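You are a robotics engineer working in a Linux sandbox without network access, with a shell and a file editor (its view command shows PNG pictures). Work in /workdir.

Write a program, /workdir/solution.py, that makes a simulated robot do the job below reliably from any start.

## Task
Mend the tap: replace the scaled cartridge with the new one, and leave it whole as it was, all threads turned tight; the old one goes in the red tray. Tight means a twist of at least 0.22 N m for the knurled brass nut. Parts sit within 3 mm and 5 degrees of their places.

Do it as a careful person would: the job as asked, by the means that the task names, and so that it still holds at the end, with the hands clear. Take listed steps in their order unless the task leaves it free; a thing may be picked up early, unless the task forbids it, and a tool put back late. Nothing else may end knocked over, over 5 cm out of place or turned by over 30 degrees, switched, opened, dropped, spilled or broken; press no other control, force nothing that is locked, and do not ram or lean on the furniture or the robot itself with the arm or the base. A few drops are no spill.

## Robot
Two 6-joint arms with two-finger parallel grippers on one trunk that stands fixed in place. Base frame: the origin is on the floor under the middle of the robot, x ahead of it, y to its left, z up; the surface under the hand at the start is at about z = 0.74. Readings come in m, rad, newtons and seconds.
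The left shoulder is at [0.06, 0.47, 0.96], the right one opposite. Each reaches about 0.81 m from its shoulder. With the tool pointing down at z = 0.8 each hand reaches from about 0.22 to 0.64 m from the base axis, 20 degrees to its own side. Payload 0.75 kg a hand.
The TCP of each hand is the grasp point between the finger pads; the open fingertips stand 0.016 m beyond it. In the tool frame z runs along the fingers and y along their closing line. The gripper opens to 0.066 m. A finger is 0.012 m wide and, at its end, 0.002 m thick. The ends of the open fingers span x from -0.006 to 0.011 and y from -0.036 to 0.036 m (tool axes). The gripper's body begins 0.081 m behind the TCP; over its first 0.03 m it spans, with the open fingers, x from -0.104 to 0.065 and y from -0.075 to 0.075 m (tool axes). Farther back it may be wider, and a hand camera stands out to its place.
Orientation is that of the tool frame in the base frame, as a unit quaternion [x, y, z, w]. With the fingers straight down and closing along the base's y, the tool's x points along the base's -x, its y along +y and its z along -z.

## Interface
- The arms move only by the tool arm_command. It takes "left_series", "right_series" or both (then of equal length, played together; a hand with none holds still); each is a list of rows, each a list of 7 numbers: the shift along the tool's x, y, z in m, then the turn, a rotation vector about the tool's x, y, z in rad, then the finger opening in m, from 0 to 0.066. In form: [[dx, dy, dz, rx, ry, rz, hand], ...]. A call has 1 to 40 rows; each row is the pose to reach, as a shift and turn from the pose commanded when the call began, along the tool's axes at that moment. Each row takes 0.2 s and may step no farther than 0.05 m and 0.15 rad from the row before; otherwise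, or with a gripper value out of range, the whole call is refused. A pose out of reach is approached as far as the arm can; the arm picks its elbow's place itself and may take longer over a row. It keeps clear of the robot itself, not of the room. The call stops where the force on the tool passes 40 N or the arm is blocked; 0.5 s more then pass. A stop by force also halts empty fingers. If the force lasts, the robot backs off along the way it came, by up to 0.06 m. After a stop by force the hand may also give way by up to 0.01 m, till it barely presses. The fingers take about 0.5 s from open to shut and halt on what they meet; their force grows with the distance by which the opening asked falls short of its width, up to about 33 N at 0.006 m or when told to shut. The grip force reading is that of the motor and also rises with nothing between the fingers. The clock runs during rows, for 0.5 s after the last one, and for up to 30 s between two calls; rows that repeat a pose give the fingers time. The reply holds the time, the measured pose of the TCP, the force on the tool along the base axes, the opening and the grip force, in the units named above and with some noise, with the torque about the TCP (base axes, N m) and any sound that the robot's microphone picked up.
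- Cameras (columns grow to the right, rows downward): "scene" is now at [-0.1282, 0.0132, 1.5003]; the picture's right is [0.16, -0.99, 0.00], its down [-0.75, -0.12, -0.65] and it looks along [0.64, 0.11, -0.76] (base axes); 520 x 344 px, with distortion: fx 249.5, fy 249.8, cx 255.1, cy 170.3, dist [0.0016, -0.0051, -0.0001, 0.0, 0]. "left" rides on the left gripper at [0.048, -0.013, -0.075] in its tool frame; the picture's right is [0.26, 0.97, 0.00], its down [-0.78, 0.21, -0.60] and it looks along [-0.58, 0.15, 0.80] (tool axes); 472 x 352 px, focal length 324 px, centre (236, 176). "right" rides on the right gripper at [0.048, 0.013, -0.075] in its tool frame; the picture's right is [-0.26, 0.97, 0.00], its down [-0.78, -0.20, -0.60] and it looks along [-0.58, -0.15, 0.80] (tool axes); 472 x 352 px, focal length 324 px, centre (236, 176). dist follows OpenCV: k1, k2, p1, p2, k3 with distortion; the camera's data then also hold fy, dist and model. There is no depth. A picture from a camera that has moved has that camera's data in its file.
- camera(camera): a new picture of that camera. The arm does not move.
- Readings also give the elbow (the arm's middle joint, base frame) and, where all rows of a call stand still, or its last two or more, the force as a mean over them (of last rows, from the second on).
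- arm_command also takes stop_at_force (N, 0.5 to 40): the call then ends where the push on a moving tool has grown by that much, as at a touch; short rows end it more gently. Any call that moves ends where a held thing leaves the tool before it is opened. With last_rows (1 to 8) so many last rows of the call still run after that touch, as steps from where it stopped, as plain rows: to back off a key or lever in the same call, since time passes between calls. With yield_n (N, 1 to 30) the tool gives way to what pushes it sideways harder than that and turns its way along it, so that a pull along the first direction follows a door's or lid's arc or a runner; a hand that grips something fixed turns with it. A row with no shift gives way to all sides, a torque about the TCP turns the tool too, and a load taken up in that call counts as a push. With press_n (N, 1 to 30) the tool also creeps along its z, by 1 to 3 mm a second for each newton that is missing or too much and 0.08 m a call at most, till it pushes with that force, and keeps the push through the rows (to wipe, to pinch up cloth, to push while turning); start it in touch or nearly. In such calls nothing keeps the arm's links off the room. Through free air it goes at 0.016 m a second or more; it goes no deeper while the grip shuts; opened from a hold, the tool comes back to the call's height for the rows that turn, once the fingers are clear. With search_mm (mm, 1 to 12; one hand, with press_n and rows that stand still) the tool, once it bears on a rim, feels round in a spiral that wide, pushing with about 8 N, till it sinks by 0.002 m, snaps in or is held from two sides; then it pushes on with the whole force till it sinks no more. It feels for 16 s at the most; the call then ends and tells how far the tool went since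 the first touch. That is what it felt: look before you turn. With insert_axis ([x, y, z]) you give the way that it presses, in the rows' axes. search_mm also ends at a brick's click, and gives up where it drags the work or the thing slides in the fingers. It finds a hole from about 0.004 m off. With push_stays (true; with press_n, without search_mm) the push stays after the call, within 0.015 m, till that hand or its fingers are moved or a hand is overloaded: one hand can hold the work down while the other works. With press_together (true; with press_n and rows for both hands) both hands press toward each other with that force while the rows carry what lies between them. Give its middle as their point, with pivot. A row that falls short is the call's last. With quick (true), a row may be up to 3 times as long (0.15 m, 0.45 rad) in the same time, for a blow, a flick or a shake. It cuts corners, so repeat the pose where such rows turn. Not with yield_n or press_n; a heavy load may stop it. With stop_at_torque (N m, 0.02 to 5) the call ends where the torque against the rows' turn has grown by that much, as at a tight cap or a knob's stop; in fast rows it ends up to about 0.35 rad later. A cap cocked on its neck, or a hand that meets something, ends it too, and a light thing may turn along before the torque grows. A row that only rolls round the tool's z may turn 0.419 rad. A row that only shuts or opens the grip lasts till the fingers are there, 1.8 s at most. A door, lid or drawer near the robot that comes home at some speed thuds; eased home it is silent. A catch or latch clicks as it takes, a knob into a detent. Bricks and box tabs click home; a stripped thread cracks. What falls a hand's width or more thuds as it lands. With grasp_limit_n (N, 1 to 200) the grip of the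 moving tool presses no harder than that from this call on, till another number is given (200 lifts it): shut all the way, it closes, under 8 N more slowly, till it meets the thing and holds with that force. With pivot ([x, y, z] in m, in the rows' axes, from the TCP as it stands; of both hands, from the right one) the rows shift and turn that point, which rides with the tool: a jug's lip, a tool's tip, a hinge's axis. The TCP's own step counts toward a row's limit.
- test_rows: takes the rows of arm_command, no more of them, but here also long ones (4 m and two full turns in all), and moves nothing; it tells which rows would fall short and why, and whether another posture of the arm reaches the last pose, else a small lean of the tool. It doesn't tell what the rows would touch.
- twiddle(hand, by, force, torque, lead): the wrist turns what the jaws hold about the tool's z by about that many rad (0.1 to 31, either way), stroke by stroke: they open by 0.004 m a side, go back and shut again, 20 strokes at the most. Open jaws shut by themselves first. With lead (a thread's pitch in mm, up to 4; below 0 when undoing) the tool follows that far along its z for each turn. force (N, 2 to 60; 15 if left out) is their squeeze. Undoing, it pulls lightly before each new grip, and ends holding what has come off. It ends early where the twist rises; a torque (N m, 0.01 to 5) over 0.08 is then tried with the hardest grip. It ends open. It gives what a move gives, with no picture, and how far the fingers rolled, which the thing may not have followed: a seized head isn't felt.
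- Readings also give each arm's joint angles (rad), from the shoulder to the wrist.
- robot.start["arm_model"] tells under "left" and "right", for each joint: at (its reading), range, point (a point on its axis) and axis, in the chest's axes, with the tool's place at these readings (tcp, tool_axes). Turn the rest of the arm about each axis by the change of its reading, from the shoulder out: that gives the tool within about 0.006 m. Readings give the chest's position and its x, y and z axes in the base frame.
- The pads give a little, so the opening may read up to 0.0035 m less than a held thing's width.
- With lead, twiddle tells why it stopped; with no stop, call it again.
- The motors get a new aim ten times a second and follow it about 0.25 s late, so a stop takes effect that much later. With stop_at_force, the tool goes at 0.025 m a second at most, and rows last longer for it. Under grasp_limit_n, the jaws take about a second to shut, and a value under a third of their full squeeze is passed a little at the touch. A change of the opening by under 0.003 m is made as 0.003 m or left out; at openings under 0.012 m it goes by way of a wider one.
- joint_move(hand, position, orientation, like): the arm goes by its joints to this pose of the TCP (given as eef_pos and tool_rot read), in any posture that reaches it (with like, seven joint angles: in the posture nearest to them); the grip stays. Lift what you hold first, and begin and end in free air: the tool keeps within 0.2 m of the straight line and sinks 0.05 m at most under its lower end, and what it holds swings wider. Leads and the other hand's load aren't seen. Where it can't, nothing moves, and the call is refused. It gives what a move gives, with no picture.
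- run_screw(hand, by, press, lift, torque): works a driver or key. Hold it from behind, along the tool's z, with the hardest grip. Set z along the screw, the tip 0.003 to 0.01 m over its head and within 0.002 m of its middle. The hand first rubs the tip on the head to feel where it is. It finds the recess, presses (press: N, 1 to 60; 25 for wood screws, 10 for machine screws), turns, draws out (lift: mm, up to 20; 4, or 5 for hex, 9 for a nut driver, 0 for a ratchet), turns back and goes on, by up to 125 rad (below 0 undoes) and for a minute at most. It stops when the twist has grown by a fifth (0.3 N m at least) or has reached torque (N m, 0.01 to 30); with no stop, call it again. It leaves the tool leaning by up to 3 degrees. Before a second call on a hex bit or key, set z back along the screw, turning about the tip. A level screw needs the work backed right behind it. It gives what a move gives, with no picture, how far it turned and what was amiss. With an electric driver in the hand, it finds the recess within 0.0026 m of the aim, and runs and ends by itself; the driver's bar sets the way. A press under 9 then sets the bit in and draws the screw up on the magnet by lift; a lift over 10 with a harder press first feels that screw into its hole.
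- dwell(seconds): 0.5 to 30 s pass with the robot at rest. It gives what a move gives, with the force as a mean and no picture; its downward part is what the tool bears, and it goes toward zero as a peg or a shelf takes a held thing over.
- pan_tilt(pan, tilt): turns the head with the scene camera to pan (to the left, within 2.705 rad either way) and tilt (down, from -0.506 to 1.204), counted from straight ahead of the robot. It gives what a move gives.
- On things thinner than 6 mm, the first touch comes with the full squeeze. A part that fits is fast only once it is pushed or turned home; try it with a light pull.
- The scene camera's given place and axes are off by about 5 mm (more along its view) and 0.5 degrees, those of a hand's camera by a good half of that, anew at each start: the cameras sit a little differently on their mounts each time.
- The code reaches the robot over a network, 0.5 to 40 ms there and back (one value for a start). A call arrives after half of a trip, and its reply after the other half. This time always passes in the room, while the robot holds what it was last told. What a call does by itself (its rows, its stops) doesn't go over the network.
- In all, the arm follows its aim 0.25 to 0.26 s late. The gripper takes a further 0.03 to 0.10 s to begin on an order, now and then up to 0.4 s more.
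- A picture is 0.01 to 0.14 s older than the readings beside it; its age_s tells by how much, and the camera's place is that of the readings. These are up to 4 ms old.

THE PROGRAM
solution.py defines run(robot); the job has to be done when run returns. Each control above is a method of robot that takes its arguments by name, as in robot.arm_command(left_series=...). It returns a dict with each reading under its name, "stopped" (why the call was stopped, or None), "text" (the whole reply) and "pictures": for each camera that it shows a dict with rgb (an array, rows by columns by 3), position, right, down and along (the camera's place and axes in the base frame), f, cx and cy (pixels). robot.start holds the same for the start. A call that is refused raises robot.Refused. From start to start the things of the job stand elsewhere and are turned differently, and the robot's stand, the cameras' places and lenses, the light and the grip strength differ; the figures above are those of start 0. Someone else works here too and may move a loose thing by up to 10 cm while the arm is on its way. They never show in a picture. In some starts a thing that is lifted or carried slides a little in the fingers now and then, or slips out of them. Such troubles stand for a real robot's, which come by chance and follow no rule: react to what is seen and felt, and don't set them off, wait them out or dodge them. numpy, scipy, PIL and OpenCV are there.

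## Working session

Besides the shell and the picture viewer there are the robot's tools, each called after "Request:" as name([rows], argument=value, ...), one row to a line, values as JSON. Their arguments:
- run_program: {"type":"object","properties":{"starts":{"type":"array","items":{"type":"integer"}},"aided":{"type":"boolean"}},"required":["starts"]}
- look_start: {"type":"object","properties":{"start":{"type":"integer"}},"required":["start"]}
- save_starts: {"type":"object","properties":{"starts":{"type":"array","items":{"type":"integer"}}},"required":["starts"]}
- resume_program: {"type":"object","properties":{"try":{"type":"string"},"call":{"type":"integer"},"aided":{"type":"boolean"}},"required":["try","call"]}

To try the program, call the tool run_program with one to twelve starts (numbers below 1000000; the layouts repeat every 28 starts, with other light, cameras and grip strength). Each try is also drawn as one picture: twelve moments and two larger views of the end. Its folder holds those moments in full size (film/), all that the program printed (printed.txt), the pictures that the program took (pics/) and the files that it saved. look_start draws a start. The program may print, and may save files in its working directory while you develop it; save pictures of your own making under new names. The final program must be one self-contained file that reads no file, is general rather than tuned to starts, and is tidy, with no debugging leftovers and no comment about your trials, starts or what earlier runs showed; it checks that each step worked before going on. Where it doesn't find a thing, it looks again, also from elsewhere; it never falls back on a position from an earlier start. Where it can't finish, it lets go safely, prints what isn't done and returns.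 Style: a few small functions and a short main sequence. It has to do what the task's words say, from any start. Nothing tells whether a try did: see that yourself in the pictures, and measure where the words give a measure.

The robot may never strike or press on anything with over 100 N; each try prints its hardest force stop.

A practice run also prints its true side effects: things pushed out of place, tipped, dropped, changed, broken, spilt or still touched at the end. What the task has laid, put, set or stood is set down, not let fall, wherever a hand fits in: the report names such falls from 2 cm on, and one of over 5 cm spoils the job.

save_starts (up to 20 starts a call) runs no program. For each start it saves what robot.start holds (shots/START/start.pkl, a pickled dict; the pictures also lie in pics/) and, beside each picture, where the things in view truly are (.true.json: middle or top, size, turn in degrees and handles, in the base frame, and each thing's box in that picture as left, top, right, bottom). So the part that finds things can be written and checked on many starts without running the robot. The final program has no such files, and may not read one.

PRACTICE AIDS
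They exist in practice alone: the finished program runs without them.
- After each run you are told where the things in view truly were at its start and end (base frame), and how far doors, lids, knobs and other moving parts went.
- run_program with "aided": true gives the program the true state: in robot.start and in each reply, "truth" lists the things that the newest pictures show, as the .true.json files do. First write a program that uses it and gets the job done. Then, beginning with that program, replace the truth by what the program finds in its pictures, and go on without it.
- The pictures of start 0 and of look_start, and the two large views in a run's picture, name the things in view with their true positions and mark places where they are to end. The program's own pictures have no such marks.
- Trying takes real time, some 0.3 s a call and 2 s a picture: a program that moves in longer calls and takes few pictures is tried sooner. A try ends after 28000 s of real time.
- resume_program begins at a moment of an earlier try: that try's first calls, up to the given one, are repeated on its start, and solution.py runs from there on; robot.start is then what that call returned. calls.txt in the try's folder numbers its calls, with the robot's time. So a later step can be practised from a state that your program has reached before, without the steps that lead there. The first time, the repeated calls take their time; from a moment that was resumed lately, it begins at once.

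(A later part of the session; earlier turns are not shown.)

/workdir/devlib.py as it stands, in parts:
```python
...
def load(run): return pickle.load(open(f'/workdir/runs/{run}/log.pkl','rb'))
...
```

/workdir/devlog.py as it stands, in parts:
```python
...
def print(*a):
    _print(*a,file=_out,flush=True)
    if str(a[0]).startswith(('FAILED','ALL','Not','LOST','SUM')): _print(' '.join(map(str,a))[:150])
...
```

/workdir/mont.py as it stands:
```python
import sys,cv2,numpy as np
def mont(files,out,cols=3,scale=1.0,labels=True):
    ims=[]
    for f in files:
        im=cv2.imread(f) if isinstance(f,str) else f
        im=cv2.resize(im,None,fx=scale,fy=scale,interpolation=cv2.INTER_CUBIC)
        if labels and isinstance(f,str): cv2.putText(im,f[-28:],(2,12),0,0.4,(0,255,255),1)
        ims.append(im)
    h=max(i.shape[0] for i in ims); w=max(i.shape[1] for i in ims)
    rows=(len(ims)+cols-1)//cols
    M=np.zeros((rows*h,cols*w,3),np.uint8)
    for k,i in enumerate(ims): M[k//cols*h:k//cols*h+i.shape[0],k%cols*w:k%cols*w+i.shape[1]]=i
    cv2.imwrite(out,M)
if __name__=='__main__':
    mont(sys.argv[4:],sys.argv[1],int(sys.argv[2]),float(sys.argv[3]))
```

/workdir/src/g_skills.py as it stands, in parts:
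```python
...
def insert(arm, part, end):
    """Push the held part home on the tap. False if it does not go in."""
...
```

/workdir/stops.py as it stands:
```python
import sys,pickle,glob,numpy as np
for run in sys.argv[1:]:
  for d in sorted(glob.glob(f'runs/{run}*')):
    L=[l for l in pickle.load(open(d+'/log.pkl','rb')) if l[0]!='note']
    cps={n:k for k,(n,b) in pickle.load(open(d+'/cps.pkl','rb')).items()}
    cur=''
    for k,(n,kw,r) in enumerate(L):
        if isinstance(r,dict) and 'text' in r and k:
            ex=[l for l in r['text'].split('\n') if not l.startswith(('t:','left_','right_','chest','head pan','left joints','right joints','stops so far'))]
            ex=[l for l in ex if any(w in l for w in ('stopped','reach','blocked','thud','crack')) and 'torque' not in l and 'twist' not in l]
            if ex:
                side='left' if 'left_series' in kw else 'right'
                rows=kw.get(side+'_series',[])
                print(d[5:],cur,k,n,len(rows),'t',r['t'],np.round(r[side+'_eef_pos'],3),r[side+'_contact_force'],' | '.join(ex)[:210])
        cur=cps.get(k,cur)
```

Request:
run_program(starts=[2005,2029,2014,2002], aided=true)

```text
start 2005: the program ran to its end; ended at 488 s after 250 calls; force stops 0; side effects: none; picture: runs/039_start2005/film.png
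truly, at the start (base frame, m): new cartridge middle [0.457, -0.158, 0.774], turned -126.0 degrees; chrome shroud middle [0.412, -0.02, 0.831], turned -90.0 degrees; tap lever middle [0.378, -0.02, 0.866], turned -90.0 degrees; red tray top [0.323, 0.131, 0.744], turned -83.0 degrees; red tray middle [0.323, 0.131, 0.752], turned -83.0 degrees; valve head middle [0.417, 0.42, 0.767], turned -90.0 degrees; leaflet middle [0.654, -0.007, 0.873], turned -92.0 degrees; valve head middle [0.337, 0.46, 0.767], turned -90.0 degrees; thermometer middle [0.507, 0.43, 0.76], turned -90.0 degrees
truly, at the end (base frame, m): new cartridge middle [0.365, -0.165, 0.774], turned -18.0 degrees; knurled brass nut middle [0.412, -0.02, 0.828], turned -90.0 degrees; chrome shroud middle [0.509, -0.284, 0.761], turned -117.0 degrees; tap lever middle [0.278, -0.099, 0.752], turned -155.0 degrees; scaled cartridge middle [0.411, -0.02, 0.834], turned -90.0 degrees; red tray top [0.323, 0.131, 0.744], turned -83.0 degrees; valve head middle [0.337, 0.46, 0.767], turned -90.0 degrees; valve head middle [0.417, 0.42, 0.767], turned -90.0 degrees; valve head middle [0.417, 0.5, 0.767], turned -90.0 degrees; air vent middle [0.507, 0.5, 0.783], turned -90.0 degrees; thermometer middle [0.507, 0.43, 0.76], turned -90.0 degrees; drilled block middle [0.507, 0.465, 0.751], turned -90.0 degrees; red tray middle [0.323, 0.131, 0.752], turned -83.0 degrees
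SUM ok 0
LOST t200.4 p[ -78.7 -132.5  194.6] tilt[33.6 -9. ] yaw164.8 F[ 0.  -0.8 -7.9] M[ 0.19 -0.05  0.2 ] w55.5 ff0.0
SUM ok 1
SUM ok 2
SUM ok 3
SUM ok 4
LOST t468.2 p[ 101.9 -309.2  192.8] tilt[-5.3 45.7] yaw96.8 F[-0.8  1.1 -6.8] M[-0.02 -0.22 -0.23] w65.9 ff0.0
SUM ok 5

start 2029: the program ran to its end; ended at 807 s after 400 calls; force stops 0; side effects: none; picture: runs/039_start2029/film.png
truly, at the start (base frame, m): new cartridge middle [0.277, -0.219, 0.774], turned 107.0 degrees; chrome shroud middle [0.412, -0.07, 0.831], turned -90.0 degrees; tap lever middle [0.378, -0.07, 0.866], turned -90.0 degrees; red tray top [0.391, 0.17, 0.744], turned -108.0 degrees; red tray middle [0.391, 0.17, 0.752], turned -108.0 degrees; leaflet middle [0.612, -0.001, 0.873], turned -85.0 degrees; valve head middle [0.417, 0.37, 0.767], turned -90.0 degrees; valve head middle [0.337, 0.41, 0.767], turned -90.0 degrees
truly, at the end (base frame, m): new cartridge middle [0.279, -0.22, 0.774], turned 108.0 degrees; knurled brass nut middle [0.412, -0.07, 0.828], turned -90.0 degrees; chrome shroud middle [0.305, 0.038, 0.761], turned 10.0 degrees; tap lever middle [0.381, -0.247, 0.752], turned -54.0 degrees; scaled cartridge middle [0.411, -0.07, 0.834], turned -90.0 degrees; red tray top [0.391, 0.17, 0.744], turned -108.0 degrees; valve head middle [0.337, 0.41, 0.767], turned -90.0 degrees; valve head middle [0.417, 0.45, 0.767], turned -90.0 degrees; valve head middle [0.417, 0.37, 0.767], turned -90.0 degrees; air vent middle [0.507, 0.45, 0.783], turned -90.0 degrees; thermometer middle [0.507, 0.38, 0.76], turned -90.0 degrees; drilled block middle [0.507, 0.415, 0.751], turned -90.0 degrees; red tray middle [0.391, 0.17, 0.752], turned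 -108.0 degrees
LOST t73.8 p[-135.4 -149.3   64.4] tilt[-0.  -0.3] yaw51.7 F[-0.8 -2.5 -0.2] M[ 0.04  0.05 -0.03] w11.2 ff32.4
LOST t110.3 p[-134.4 -148.8   65. ] tilt[ 0.3 -0.2] yaw53.0 F[-1.4 -2.   0.5] M[ 0.    0.03 -0.01] w11.2 ff33.3
LOST t146.2 p[-135.2 -148.3   66.6] tilt[0.1 0. ] yaw53.6 F[-2.3 -2.3  0.2] M[ 0.01  0.05 -0.02] w11.2 ff33.4
LOST t181.4 p[-134.6 -148.6   67.2] tilt[0.3 0.1] yaw53.7 F[-1.9 -2.4 -0.1] M[ 0.01  0.07 -0.01] w11.2 ff33.0
LOST t219.9 p[-134.7 -149.5   67.6] tilt[0.2 0. ] yaw53.7 F[-1.6 -3.1 -0.2] M[-0.01  0.08 -0.05] w11.2 ff33.0
LOST t259.3 p[-133.9 -149.7   67.2] tilt[-0.1 -0.1] yaw53.6 F[-1.9 -2.6  0.1] M[ 0.27 -0.13  0.01] w11.2 ff33.4
LOST t299.0 p[-134.1 -149.8   67.8] tilt[0.1 0. ] yaw53.7 F[0.3 0.1 0. ] M[ 0.    0.1  -0.08] w11.2 ff32.7
LOST t341.5 p[-134.6 -150.3   66. ] tilt[-0.3 -0.3] yaw51.7 F[-3.3 -1.1 -0.4] M[ 0.05  0.07 -0.01] w10.9 ff33.0
FAILED 0 Failed('it went wrong each time')
SUM ok 1
SUM ok 2
SUM ok 3
SUM ok 4
LOST t641.0 p[  68.8 -265.5  192.3] tilt[-34.7  25. ] yaw143.5 F[-3.1  0.3 -7.1] M[-0.04 -0.3  -0.09] w65.7 ff0.1
LOST t781.6 p[-128.9  114.5  194.4] tilt[43.5 -8.2] yaw-10.6 F[-0.3  0.6  3.7] M[-0.17  0.09 -0.23] w66.0 ff0.0
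SUM ok 5

start 2014: the program ran to its end; ended at 1222 s after 412 calls; force stops 0; side effects: none; picture: runs/039_start2014/film.png
truly, at the start (base frame, m): new cartridge middle [0.319, -0.028, 0.774], turned -144.0 degrees; chrome shroud middle [0.462, 0.08, 0.831], turned -90.0 degrees; tap lever middle [0.428, 0.08, 0.866], turned -90.0 degrees; red tray top [0.409, 0.279, 0.744], turned -62.0 degrees; leaflet middle [0.688, 0.037, 0.873], turned -83.0 degrees; red tray middle [0.409, 0.279, 0.752], turned -62.0 degrees
truly, at the end (base frame, m): new cartridge middle [0.254, -0.114, 0.756], turned -107.0 degrees; knurled brass nut middle [0.462, 0.08, 0.828], turned -90.0 degrees; chrome shroud middle [0.33, 0.018, 0.761], turned 134.0 degrees; tap lever middle [0.58, 0.341, 0.752], turned 108.0 degrees; scaled cartridge middle [0.461, 0.08, 0.834], turned -90.0 degrees; red tray top [0.409, 0.277, 0.744], turned -61.0 degrees; valve head middle [0.387, 0.56, 0.767], turned -90.0 degrees; valve head middle [0.467, 0.52, 0.767], turned -90.0 degrees; red tray middle [0.409, 0.277, 0.752], turned -61.0 degrees; valve head middle [0.467, 0.6, 0.767], turned -90.0 degrees; thermometer middle [0.557, 0.53, 0.76], turned -90.0 degrees; air vent middle [0.557, 0.6, 0.783], turned -90.0 degrees
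truly, parts that move: element tester range dial turns from 0 (shut) to 150 (open) degrees: 0 at the start, 0 to 0 on the way, 0 at the end
SUM ok 0
LOST t186.4 p[-237.7 -186.3   91.2] tilt[ 42.9 -12.9] yaw-16.6 F[-0.7  1.4  4.9] M[0.19 0.07 0.18] w54.0 ff0.0 left hand out of reach, approached as f
LOST t275.9 p[-237.9 -187.8   91.5] tilt[ 43.  -12.6] yaw-16.0 F[ 0.2 -0.7  2.9] M[ 0.15 -0.06  0.2 ] w54.0 ff0.1 left hand out of reach, approached a
LOST t363.8 p[-237.6 -186.1   90.9] tilt[ 42.9 -12.8] yaw-16.5 F[-1.1  3.8  4.2] M[0.17 0.02 0.2 ] w54.0 ff0.0 left hand out of reach, approached as f
LOST t454.6 p[-238.2 -186.3   90.9] tilt[ 42.9 -12.9] yaw-16.5 F[-0.3  0.8  4.5] M[0.19 0.01 0.18] w54.0 ff0.1 left hand out of reach, approached as f
LOST t544.3 p[-238.1 -186.3   91.4] tilt[ 42.9 -12.7] yaw-16.2 F[ 0.4 -2.7  2.8] M[ 0.14 -0.05  0.22] w54.0 ff0.0 left hand out of reach, approached a
LOST t636.0 p[-238.5 -187.1   91.4] tilt[ 42.9 -12.8] yaw-16.3 F[-0.1 -2.8  3. ] M[ 0.16 -0.04  0.19] w54.0 ff0.1 left hand out of reach, approached a
LOST t727.5 p[-238.2 -186.5   91.2] tilt[ 42.9 -12.5] yaw-16.3 F[-0.3  2.   3.7] M[ 0.14 -0.02  0.22] w54.0 ff0.0 left hand out of reach, approached a
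LOST t816.1 p[-238.3 -186.6   90.8] tilt[ 42.9 -12.6] yaw-16.4 F[0.4 2.4 3. ] M[ 0.2  -0.01  0.26] w54.0 ff0.1 left hand out of reach, approached as f
FAILED 1 Failed('it went wrong each time')
SUM ok 2
SUM ok 3
SUM ok 4
LOST t1077.7 p[-96.4 376.5 194.5] tilt[  3.5 -43. ] yaw-85.6 F[-1.  -0.7 -7.3] M[ 0.19 -0.1   0.18] w65.9 ff0.0
LOST t1200.6 p[-172.1  -73.9  194.5] tilt[43.5 11.7] yaw15.6 F[ 0.8  1.6 -6.1] M[-0.17 -0.01 -0.23] w65.5 ff0.0
SUM ok 5

start 2002: the program ran to its end; ended at 488 s after 244 calls; force stops 0; side effects: none; picture: runs/039_start2002/film.png
truly, at the start (base frame, m): new cartridge middle [0.44, -0.247, 0.774], turned 22.0 degrees; chrome shroud middle [0.462, -0.07, 0.831], turned -90.0 degrees; tap lever middle [0.428, -0.07, 0.866], turned -90.0 degrees; red tray top [0.466, 0.122, 0.744], turned -96.0 degrees; red tray middle [0.466, 0.122, 0.752], turned -96.0 degrees; leaflet middle [0.664, -0.129, 0.873], turned -88.0 degrees
truly, at the end (base frame, m): new cartridge middle [0.414, -0.214, 0.774], turned 159.0 degrees; knurled brass nut middle [0.462, -0.07, 0.828], turned -90.0 degrees; chrome shroud middle [0.364, -0.288, 0.761], turned -135.0 degrees; tap lever middle [0.318, -0.135, 0.752], turned -162.0 degrees; scaled cartridge middle [0.461, -0.07, 0.834], turned -90.0 degrees; red tray top [0.466, 0.122, 0.744], turned -96.0 degrees; valve head middle [0.387, 0.41, 0.767], turned -90.0 degrees; valve head middle [0.467, 0.45, 0.767], turned -90.0 degrees; valve head middle [0.467, 0.37, 0.767], turned -90.0 degrees; air vent middle [0.557, 0.45, 0.783], turned -90.0 degrees; thermometer middle [0.557, 0.38, 0.76], turned -90.0 degrees; drilled block middle [0.557, 0.415, 0.751], turned -90.0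 degrees
SUM ok 0
LOST t181.3 p[ -79.8 -127.6  195.3] tilt[ 34.1 -12.1] yaw159.4 F[-0.5  1.8 -6.3] M[-0.1  -0.03 -0.04] w55.4 ff0.0
SUM ok 1
SUM ok 2
SUM ok 3
SUM ok 4
LOST t467.1 p[ -92.9 -248.5  195.6] tilt[ 0.2 35.6] yaw-89.1 F[-1.1  1.6 -7.4] M[-0.   -0.21 -0.17] w65.9 ff0.2
SUM ok 5
```

```bash
cd /workdir && OMP_NUM_THREADS=1 python3 stops.py 039 | cut -c1-260 | head -12; grep -v "^  slide" runs/039_start2014/log.txt | cut -c1-220 | sed -n '10,28p'; python3 - <<'E'
import sys; sys.path.insert(0,'/workdir')
from devlib import *
L=[l for l in load('039_start2014') if l[0]!='note']
for k,(n,kw,r) in enumerate(L[:100]):
    if 'left_eef_pos' in r and k>70: print(k,n,len(kw.get('left_series',[])),r['t'],np.round(r['left_eef_pos'],3),np.round(r['left_joint angles'],2),np.round(r['right_eef_pos'],2))
E
```

```text
039_start2014 s0 49 arm_command 4 t 77.8 [ 0.284 -0.02   0.803] [2.0, -9.8, -6.0] left hand out of reach, approached as far as the arm can: row 1 (row 1: the arm would meet the robot's body; short by 0.021 m and 0.017 rad)
039_start2014 s1 83 arm_command 33 t 186.4 [ 0.228 -0.103  0.833] [-0.7, 1.4, 4.9] left hand out of reach, approached as far as the arm can: row 31 (row 31: the arm would meet the robot's body; short by 0.014 m and 0.0 rad)
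039_start2014 lost84 103 arm_command 33 t 275.9 [ 0.228 -0.105  0.834] [0.2, -0.7, 2.9] left hand out of reach, approached as far as the arm can: row 31 (row 31: the arm would meet the robot's body; short by 0.015 m and 0.0 rad)
039_start2014 lost104 123 arm_command 33 t 363.8 [ 0.229 -0.103  0.833] [-1.1, 3.8, 4.2] left hand out of reach, approached as far as the arm can: row 31 (row 31: the arm would meet the robot's body; short by 0.015 m and 0.0 rad)
039_start2014 lost124 143 arm_command 33 t 454.6 [ 0.228 -0.103  0.833] [-0.3, 0.8, 4.5] left hand out of reach, approached as far as the arm can: row 31 (row 31: the arm would meet the robot's body; short by 0.015 m and 0.0 rad)
039_start2014 lost144 163 arm_command 33 t 544.3 [ 0.228 -0.103  0.834] [0.4, -2.7, 2.8] left hand out of reach, approached as far as the arm can: row 31 (row 31: the arm would meet the robot's body; short by 0.015 m and 0.0 rad)
039_start2014 lost164 183 arm_command 33 t 636.0 [ 0.228 -0.104  0.834] [-0.1, -2.8, 3.0] left hand out of reach, approached as far as the arm can: row 31 (row 31: the arm would meet the robot's body; short by 0.015 m and 0.0 rad)
039_start2014 lost184 203 arm_command 33 t 727.5 [ 0.228 -0.103  0.833] [-0.3, 2.0, 3.7] left hand out of reach, approached as far as the arm can: row 31 (row 31: the arm would meet the robot's body; short by 0.016 m and 0.0 rad)
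039_start2014 lost204 223 arm_command 33 t 816.1 [ 0.228 -0.104  0.833] [0.4, 2.4, 3.0] left hand out of reach, approached as far as the arm can: row 31 (row 31: the arm would meet the robot's body; short by 0.015 m and 0.0 rad)
039_start2029 lost341 379 arm_command 2 t 769.2 [0.296 0.052 0.785] [-2.0, -17.9, 6.1] right hand out of reach, approached as far as the arm can: row 1 (row 1: the arm would meet the robot's body; short by 0.006 m and 0.017 rad)
039_start2029 lost341 380 arm_command 2 t 769.9 [0.296 0.052 0.785] [-2.0, -18.4, 5.9] right hand out of reach, approached as far as the arm can: row 1 (row 1: the arm would meet the robot's body; short by 0.007 m and 0.017 rad)
039_start2029 lost341 381 arm_command 2 t 770.7 [0.296 0.052 0.785] [-3.4, -18.0, 5.9] right hand out of reach, approached as far as the arm can: row 1 (row 1: the arm would meet the robot's body; short by 0.01 m and 0.017 rad)
STEP stand new cartridge
calib right 6 162.5 0.20015498465568127 [ 0.03 -0.3   0.45 -3.09  0.49  1.44] [ 0.0011  0.001  -0.0095] [0.4677 0.0702 0.7439]
   SEEN scan True new cartridge 0.56 p[-177.2 -204.8   16.2] yaw72.7 tilt[-54.7  17.1] moved[13.9 -1.9 16.2] TRUTHERR[ 29.4 -10.4  34.2] 90 truetilt 90 call 71
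   SEEN scan 1 new cartridge 0.84 p[-175.3 -204.1   16.5] yaw73.2 tilt[-54.8  16.6] moved[15.9 -1.1 16.5] TRUTHERR[31.3 -9.6 34.5] 90 truetilt 90 call 73
   SEEN scan 1 new cartridge 0.63 p[-176.  -201.9   17.6] yaw73.4 tilt[-54.9  16.3] moved[15.2  1.  17.6] TRUTHERR[30.6 -7.5 35.6] 90 truetilt 90 call 76
   SEEN scan True new cartridge 0.76 p[-176.  -205.    16.5] yaw73.2 tilt[-54.9  16.4] moved[15.1 -2.1 16.5] TRUTHERR[ 30.5 -10.6  34.5] 90 truetilt 90 call 78
   SEEN scan 1 new cartridge 0.62 p[-177.3 -202.8   16.7] yaw-106.7 tilt[-54.9  16.5] moved[13.9  0.2 16.7] TRUTHERR[29.3 -8.3 34.7] -90 truetilt 90 call 80
agreed 0.787197915215535 [[ 0.2477  0.1491 -0.9573 -0.1753]
 [ 0.8024  0.5222  0.289  -0.2041]
 [ 0.543  -0.8397  0.0098  0.0165]
 [ 0.      0.      0.      1.    ]]
   SEEN see new cartridge 0.03 p[-172.  -211.    20.4] yaw69.1 tilt[-53.7  20.1] moved[ 3.3 -6.9  4. ] TRUTHERR[ 34.6 -16.5  38.4] 86 truetilt 90 call 84
LOST t186.4 p[-237.7 -186.3   91.2] tilt[ 42.9 -12.9] yaw-16.6 F[-0.7  1.4  4.9] M[0.19 0.07 0.18] w54.0 ff0.0 left hand out of reach, approached as far as the arm can: row 31 (row 31: the arm would meet the robot's body
CP lost84 84
STEP stand new cartridge
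   SEEN scan True new cartridge 0.59 p[-177.6 -205.3   17.3] yaw72.9 tilt[-54.7  17. ] moved[-2.3 -1.2  0.8] TRUTHERR[ 29.  -10.9  35.3] 90 truetilt 90 call 92
   SEEN scan 1 new cartridge 0.84 p[-175.2 -203.7   15.9] yaw73.6 tilt[-55.   15.9] moved[ 0.1  0.4 -0.6] TRUTHERR[31.4 -9.2 33.9] 91 truetilt 90 call 94
   SEEN scan 1 new cartridge 0.65 p[-175.8 -201.5   18.5] yaw73.4 tilt[-55.   16.1] moved[-0.5  2.6  2. ] TRUTHERR[30.8 -7.  36.5] 90 truetilt 90 call 97
   SEEN scan True new cartridge 0.76 p[-176.  -204.7   15.5] yaw72.9 tilt[-54.8  16.7] moved[-0.8 -0.7 -1. ] TRUTHERR[ 30.5 -10.3  33.5] 90 truetilt 90 call 99
72 arm_command 0 133.8 [0.256 0.437 1.07 ] [ 0.17 -0.53  0.    2.03 -0.    1.64  0.09] [ 0.36 -0.16  0.92]
74 arm_command 0 144.3 [0.256 0.437 1.07 ] [ 0.17 -0.53  0.    2.03 -0.    1.64  0.09] [ 0.24 -0.03  0.94]
75 arm_command 0 145.7 [0.256 0.437 1.07 ] [ 0.17 -0.53  0.    2.03 -0.    1.64  0.09] [ 0.24 -0.03  0.92]
77 arm_command 0 155.6 [0.256 0.437 1.07 ] [ 0.17 -0.53  0.    2.03 -0.    1.64  0.09] [ 0.29 -0.22  0.92]
79 arm_command 0 163.7 [0.256 0.437 1.07 ] [ 0.17 -0.53  0.    2.03 -0.    1.64  0.09] [ 0.17 -0.1   0.92]
81 arm_command 0 178.3 [0.256 0.437 1.07 ] [ 0.17 -0.53  0.    2.03 -0.    1.64  0.09] [ 0.26 -0.43  1.07]
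82 arm_command 3 179.6 [0.255 0.438 1.07 ] [ 0.16 -0.53  0.    2.03  0.    1.65  0.08] [ 0.26 -0.43  1.07]
83 arm_command 33 186.4 [ 0.228 -0.103  0.833] [ 1.54  0.88  0.    1.2  -1.05  1.03  1.74] [ 0.26 -0.43  1.07]
85 arm_command 1 187.4 [ 0.228 -0.105  0.834] [ 1.54  0.88  0.    1.2  -1.06  1.02  1.75] [ 0.26 -0.43  1.07]
86 joint_move 0 188.2 [ 0.228 -0.105  0.834] [ 1.54  0.88  0.    1.2  -1.06  1.02  1.75] [ 0.26 -0.43  1.07]
87 arm_command 10 190.7 [ 0.227 -0.106  0.939] [ 1.54  0.72  0.    1.13 -0.95  1.14  1.53] [ 0.26 -0.43  1.07]
88 dwell 0 191.7 [ 0.227 -0.106  0.939] [ 1.54  0.72  0.    1.13 -0.95  1.14  1.53] [ 0.26 -0.43  1.07]
90 arm_command 28 197.9 [0.256 0.438 1.068] [ 0.16 -0.52  0.    2.03  0.    1.65  0.08] [ 0.26 -0.43  1.07]
91 arm_command 0 201.8 [0.256 0.438 1.068] [ 0.16 -0.52  0.    2.03  0.    1.65  0.08] [ 0.21 -0.19  0.92]
93 arm_command 0 211.0 [0.256 0.438 1.068] [ 0.16 -0.52  0.    2.03  0.    1.65  0.08] [ 0.38 -0.16  0.92]
95 arm_command 0 222.9 [0.256 0.438 1.068] [ 0.16 -0.52  0.    2.03  0.    1.65  0.08] [ 0.26 -0.04  0.94]
96 arm_command 0 224.4 [0.256 0.438 1.068] [ 0.16 -0.52  0.    2.03  0.    1.65  0.08] [ 0.26 -0.03  0.92]
98 arm_command 0 236.2 [0.256 0.438 1.068] [ 0.16 -0.52  0.    2.03  0.    1.65  0.08] [ 0.3  -0.22  0.92]
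```

```bash
cd /workdir && wc -l src/* && cat src/a_geom.py src/b_arm.py
```

```text
  110 src/a_geom.py
  239 src/b_arm.py
  105 src/c_view.py
  215 src/d_parts.py
  149 src/e_calib.py
  257 src/f_bench.py
  422 src/g_skills.py
 1497 total
import contextlib
import copy
import functools

import cv2
import numpy as np
from scipy.ndimage import distance_transform_edt, map_coordinates
from scipy.optimize import least_squares
from scipy.spatial.transform import Rotation

# ---------------------------------------------------------------- geometry

DOWN = np.diag([-1.0, 1.0, -1.0])
UP = np.array([0.0, 0.0, 1.0])


class Failed(Exception):
    """A step did not work and cannot be put right."""


class Lost(Exception):
    """A part is not where it was thought to be, on the table or in the fingers."""


def rot(v):
    return cv2.Rodrigues(np.asarray(v, float))[0]


def rotvec(R):
    return Rotation.from_matrix(R).as_rotvec()


def turn(angle):
    return rot(angle * UP)


def pitch(angle):
    return rot([0, angle, 0])


def pose(p=(0, 0, 0), R=np.eye(3)):
    T = np.eye(4)
    T[:3, :3], T[:3, 3] = R, p
    return T


def inv(T):
    return pose(-T[:3, :3].T @ T[:3, 3], T[:3, :3].T)


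def apply(T, points):
    return np.asarray(points) @ T[:3, :3].T + T[:3, 3]


def shifted(T, d):
    return pose(T[:3, 3] + d, T[:3, :3])


def backed(T, distance):
    """A hand pose drawn back along its fingers."""
    return shifted(T, -distance * T[:3, 2])


def raised(T, z):
    return shifted(T, max(0, z - T[2, 3]) * UP)


def on_tap(T):
    return norm(T[:2, 3]) < 0.015


def tipped(T):
    """0 for a part that stands, 1 if it lies on its side and 2 if it is upside down."""
    return int(T[2, 2] < 0.7) + int(T[2, 2] < -0.7)


def upright(T):
    return pose(T[:3, 3], turn(bearing(T[:3, 0])))


def gap(A, B):
    """The shift and the turn that lead from pose A to pose B."""
    return np.r_[B[:3, 3] - A[:3, 3], rotvec(B[:3, :3] @ A[:3, :3].T)]


def moved(T, step):
    return pose(T[:3, 3] + step[:3], rot(step[3:]) @ T[:3, :3])


def wrap(angle):
    return (angle + np.pi) % (2 * np.pi) - np.pi


def bearing(v):
    return np.arctan2(v[1], v[0])


def norm(v):
    return np.linalg.norm(v, axis=-1)


def hand_rot(yaw, lean=0.0):
    """Fingers down, closing line level; the camera looks towards yaw and the tips lean that way."""
    return turn(yaw) @ pitch(-lean) @ DOWN


def hand_yaw(T):
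    return bearing(T[:3, 1]) - np.pi / 2


# ---------------------------------------------------------------- arms

JOINTS = [0, 1, 3, 4, 5, 6]
OPEN = 0.066
UPPER, CRANK, FORE, WRIST = 0.30588, 0.1974, 0.3, 0.19975    # link lengths; the upper arm's bend
REACH = 0.594                                                # shoulder to wrist, with the elbow still bent
SAFE, HOVER = 0.195, 0.16                                    # heights of the TCP: to cross the table, just over the tap


def opening(width):
    return min(OPEN, width + 0.019)


class Arm:
    """One arm. Poses are true TCP poses in the tap's frame, once calibrate() has fitted the model."""

    def __init__(self, robot, side):
        self.robot, self.side = robot, side
        model = robot.start['arm_model'][side]
        self.sense = np.array([1, 1, 1, 1, 1, 1] if side == 'right' else [-1, 1, 1, -1, 1, -1])
        self.root = np.array(robot.start['chest position']) + model['point'][1]
        self.limits = np.transpose(np.array(model['range'])[JOINTS] + [0.02, -0.02])
        self.offsets, self.base = np.zeros(6), np.eye(4)
        self.grip, self.way, self.gain = OPEN, np.ones(6), np.ones(3)
        self.part = self.hold = self.held_width = None
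        self.calibrated = self.astray = False
        self.read(robot.start)
        self.aim = self.q
        self.mount = self.given_mount = inv(self.forward(self.q)) @ camera_pose(robot.start['pictures'][side])

    def forward(self, q):
        """TCP pose in the base frame."""
        R = turn(q[0]) @ pitch(q[1] + q[2])
        wrist = self.root + UPPER * turn(q[0]) @ pitch(q[1] + CRANK) @ UP + FORE * R @ UP
        R = R @ turn(q[3]) @ pitch(q[4]) @ turn(q[5])
        return pose(wrist + WRIST * R @ UP, R)

    def inverse(self, T):
        """Joints for a TCP pose in the base frame; beyond reach the arm points at it."""
        wrist = T[:3, 3] - WRIST * T[:3, 2] - self.root
        bend = np.arccos(np.clip((wrist @ wrist - UPPER ** 2 - FORE ** 2) / (2 * UPPER * FORE), -0.9, 0.985))
        upper = np.arctan2(norm(wrist[:2]), wrist[2]) - np.arctan2(FORE * np.sin(bend), UPPER + FORE * np.cos(bend))
        M = (turn(bearing(wrist)) @ pitch(upper + bend)).T @ T[:3, :3]
        return np.array([bearing(wrist), upper - CRANK, bend + CRANK,
                         bearing(M[:, 2]), np.arccos(M[2, 2]), np.arctan2(M[2, 1], -M[2, 0])])

    def jacobian(self, q):
        T = self.forward(q)
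        return np.transpose([gap(T, self.forward(q + 1e-5 * e)) / 1e-5 for e in np.eye(6)])

    def fuse(self, q, T, weight=(8, 8, 8, 1, 1, 1)):
        """The joint readings, refined by a pose reading."""
        weight = np.array(weight)
        J = self.jacobian(q) * weight[:, None]
        return q + np.linalg.solve(J.T @ J + 0.5 * np.eye(6), J.T @ (weight * gap(self.forward(q), T)))

    def true_pose(self, q):
        return self.base @ self.forward(q + self.offsets)

    def joints_for(self, goal):
        return self.inverse(inv(self.base) @ goal) - self.offsets

    @property
    def pose(self):
        return self.true_pose(self.q)

    @property
    def shoulder(self):
        return apply(self.base, self.root)

    def distance(self, position):
        return norm((position - self.shoulder)[..., :2])

    def roll_of(self, T):
        """How far the hand is turned from the plane of the arm."""
        return wrap(hand_yaw(T) - bearing(T[:3, 3] - self.shoulder))

    def attitude(self, T):
        """The hand's lean from straight down (two angles) and its roll, as seen from the plane of the arm."""
        R = turn(-bearing(T[:3, 3] - self.shoulder)) @ T[:3, :3]
        lean = np.cross(R[:, 2], UP) / np.sinc(np.arccos(min(1, -R[2, 2])) / np.pi)
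        return np.r_[lean[:2], wrap(hand_yaw(rot(-lean) @ R))]

    def stretch(self, T):
        return norm(T[:3, 3] - WRIST * T[:3, 2] - self.shoulder)

    def reaches(self, T):
        """Whether the arm can take the pose with its joints well within their ranges and its wrist bent."""
        if not 0.2 < self.stretch(T) < REACH:
            return False
        roll, (swing, bend, spin) = self.roll_of(T), self.joints_for(T)[3:]
        return abs(swing) < 1.9 and 0.35 < bend < 2.1 and max(abs(roll), abs(spin)) < 2.9 and abs(spin + roll) < 2

    def leant(self, T, pivot=None):
        """The pose, leant back about the TCP or a given point until it is near enough."""
        pivot = T[:3, 3] if pivot is None else pivot
        across = np.cross(pivot - self.shoulder, UP)
        for lean in np.arange(0, 1, 0.01):
            option = pose(pivot, rot(lean * across / norm(across))) @ shifted(T, -pivot)
            if self.stretch(option) < REACH:
                return option
        return T

    def read(self, reply):
        self.reply = reply
        value = lambda name: np.array(reply[f'{self.side}_{name}'])
        reading = pose(value('eef_pos'), Rotation.from_quat(value('tool_rot')).as_matrix())
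        self.q = self.fuse(value('joint angles')[JOINTS] * self.sense, reading)
        self.width = float(value('grip_width'))
        self.force = self.base[:3, :3] @ value('contact_force')
        self.torque = self.base[:3, :3] @ value('ft_torque')

    def heard(self, sound):
        return any(sound in line for line in self.reply['text'].splitlines() if 'heard' in line)

    def command(self, rows, **options):
        """One call to the robot. False if it was stopped or fell short; the robot then aims at where the hand is."""
        self.read(self.robot.arm_command(**{self.side + '_series': rows}, **options))
        stopped = self.reply['stopped'] or 'out of reach' in self.reply['text']
        if stopped:
            self.aim, self.astray = self.q, True
        if self.part and self.width < self.held_width - 0.004:
            raise Lost
        return not stopped

    def lag(self, q, way):
        """By how much the aim must lead each joint to turn it one way (1, -1) or neither (0), under the arm's weight."""
        out = norm((self.forward(q)[:3, 3] - self.root)[:2]) - 0.55
        ahead = [0.0025, -0.005 - 0.025 * out, -0.004, 0.0025, 0.0045, 0.0033]
        back = [-0.0025, -0.050 - 0.084 * out, -0.014, -0.0025, -0.0035, -0.0033]
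        return (np.add(ahead, back) + way * np.subtract(ahead, back)) / 2

    def send(self, aims, **options):
        """Play joint aims, one per row."""
        steps = [inv(self.forward(self.aim)) @ self.forward(aim) for aim in aims]
        self.aim = aims[-1]
        return self.command([[*T[:3, 3].tolist(), *rotvec(T[:3, :3]).tolist(), self.grip] for T in steps], **options)

    def play(self, aims, rest=1, **options):
        """Play joint aims, with rows put in where a step would be too long."""
        rows = [self.aim]
        for aim in np.clip(aims, *self.limits):
            T = self.forward(rows[-1])
            step = gap(T, self.forward(aim))
            n = int(max(norm(step[:3]) / 0.043, norm(step[3:]) / 0.135)) + 1
            rows += [self.inverse(moved(T, step * k / n)) for k in range(1, n)] + [aim]
        rows = rows[1:] + rows[-1:] * rest
        return all(self.send(rows[k:k + 40], **options) for k in range(0, len(rows), 40))

    def follow(self, path, **options):
        """Go through true poses, one per row, with the joints' friction made up for."""
        q, aims = self.q, []
        for goal in path:
            step = self.joints_for(goal) - q
            self.way = np.where(np.abs(step) > 0.0007, np.sign(step), self.way)
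            q = q + step
            aims.append(q + self.lag(q, self.way))
        return self.play(aims, **options)

    def hold_still(self, depth=0.0):
        """Stay in place with no joint straining against its friction, or bear down as if to sink by some depth."""
        self.way = np.sign(depth) * np.array([0, 1, 1, 0, 0, 0])
        q = self.joints_for(shifted(self.pose, -depth * UP))
        self.play([q + self.lag(q, self.way)], rest=0)

    def line(self, start, goal, step):
        """Poses on the straight way, with the wrist turning within its range."""
        first, last = (np.r_[T[:3, 3], self.attitude(T)] for T in (start, goal))
        n = int(max(norm((last - first)[:3]) / step, norm((last - first)[3:]) / 0.115)) + 1
        return [pose(x[:3], turn(bearing(x[:3] - self.shoulder)) @ rot([*x[3:5], 0]) @ hand_rot(x[5]))
                for x in np.linspace(first, last, n + 1)[1:]]

    def go(self, *goals, step=0.025, **options):
        path = [self.pose]
        for goal in goals:
            path += self.line(path[-1], goal, step)
        return self.follow(path[1:], **options)

    def travel(self, goal):
        """Go up to the safe height, across, and down to the goal."""
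        up, over = (self.leant(raised(T, SAFE)) for T in (self.pose, goal))
        if self.astray:
            self.go(up)
            self.sync()
        self.go(up, up, over, over, goal)

    def hover(self, T):
        self.travel(self.leant(raised(T, SAFE)))

    def circle(self, T, radius):
        """Go round a pose and end at it; this frees a part that binds or is caught on a rim."""
        self.follow([shifted(T, turn(k * np.pi / 5) @ [radius, 0, 0]) for k in range(11)] + [T])

    def roll(self, angle, step, **options):
        """Turn the hand about its own axis, clockwise as seen from above."""
        angles = np.linspace(0, angle, int(abs(angle) / step) + 2).tolist()
        for k in range(1, len(angles), 39):
            rows = [[0, 0, 0, 0, 0, a - angles[k - 1], self.grip] for a in angles[k:k + 39]]
            self.aim = self.aim + np.r_[np.zeros(5), rows[-1][5]]
            if not self.command(rows + rows[-1:], **options):
                return False
        return True

    def set_grip(self, width):
        if width != self.grip:
            self.grip = width
            self.send([self.aim] * 3)

    def let_go(self):
        """Stop pushing, and open the fingers."""
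        self.part = None
        self.hold_still()
        self.set_grip(self.grip or opening(self.width))
        if self.astray:
            self.sync()

    def jump(self, aim):
        """A free move by the joints; it also tells us exactly what the aim is."""
        self.aim, self.astray, T = aim, False, self.forward(aim)
        self.read(self.robot.joint_move(hand=self.side, position=T[:3, 3].tolist(),
                                        orientation=Rotation.from_matrix(T[:3, :3]).as_quat().tolist(),
                                        like=np.insert(aim * self.sense, 2, 0).tolist()))

    def sync(self):
        """Aim at where the hand is, after the robot has moved the aim by itself."""
        self.jump(self.q + self.lag(self.q, 0))

    @property
    def rest(self):
        """A pose clear of the work and of the scene camera's view."""
        return self.base @ pose([0.26, 0.93 * self.root[1], 1.07], DOWN)

    def look(self):
        view = View(self.robot.camera(camera=self.side)['pictures'][self.side], self.gain)
        view.q = self.fuse(self.q, view.pose @ inv(self.given_mount), (30, 30, 30, 10, 10, 10))
        view.pose = self.true_pose(view.q) @ self.mount
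        return view
```

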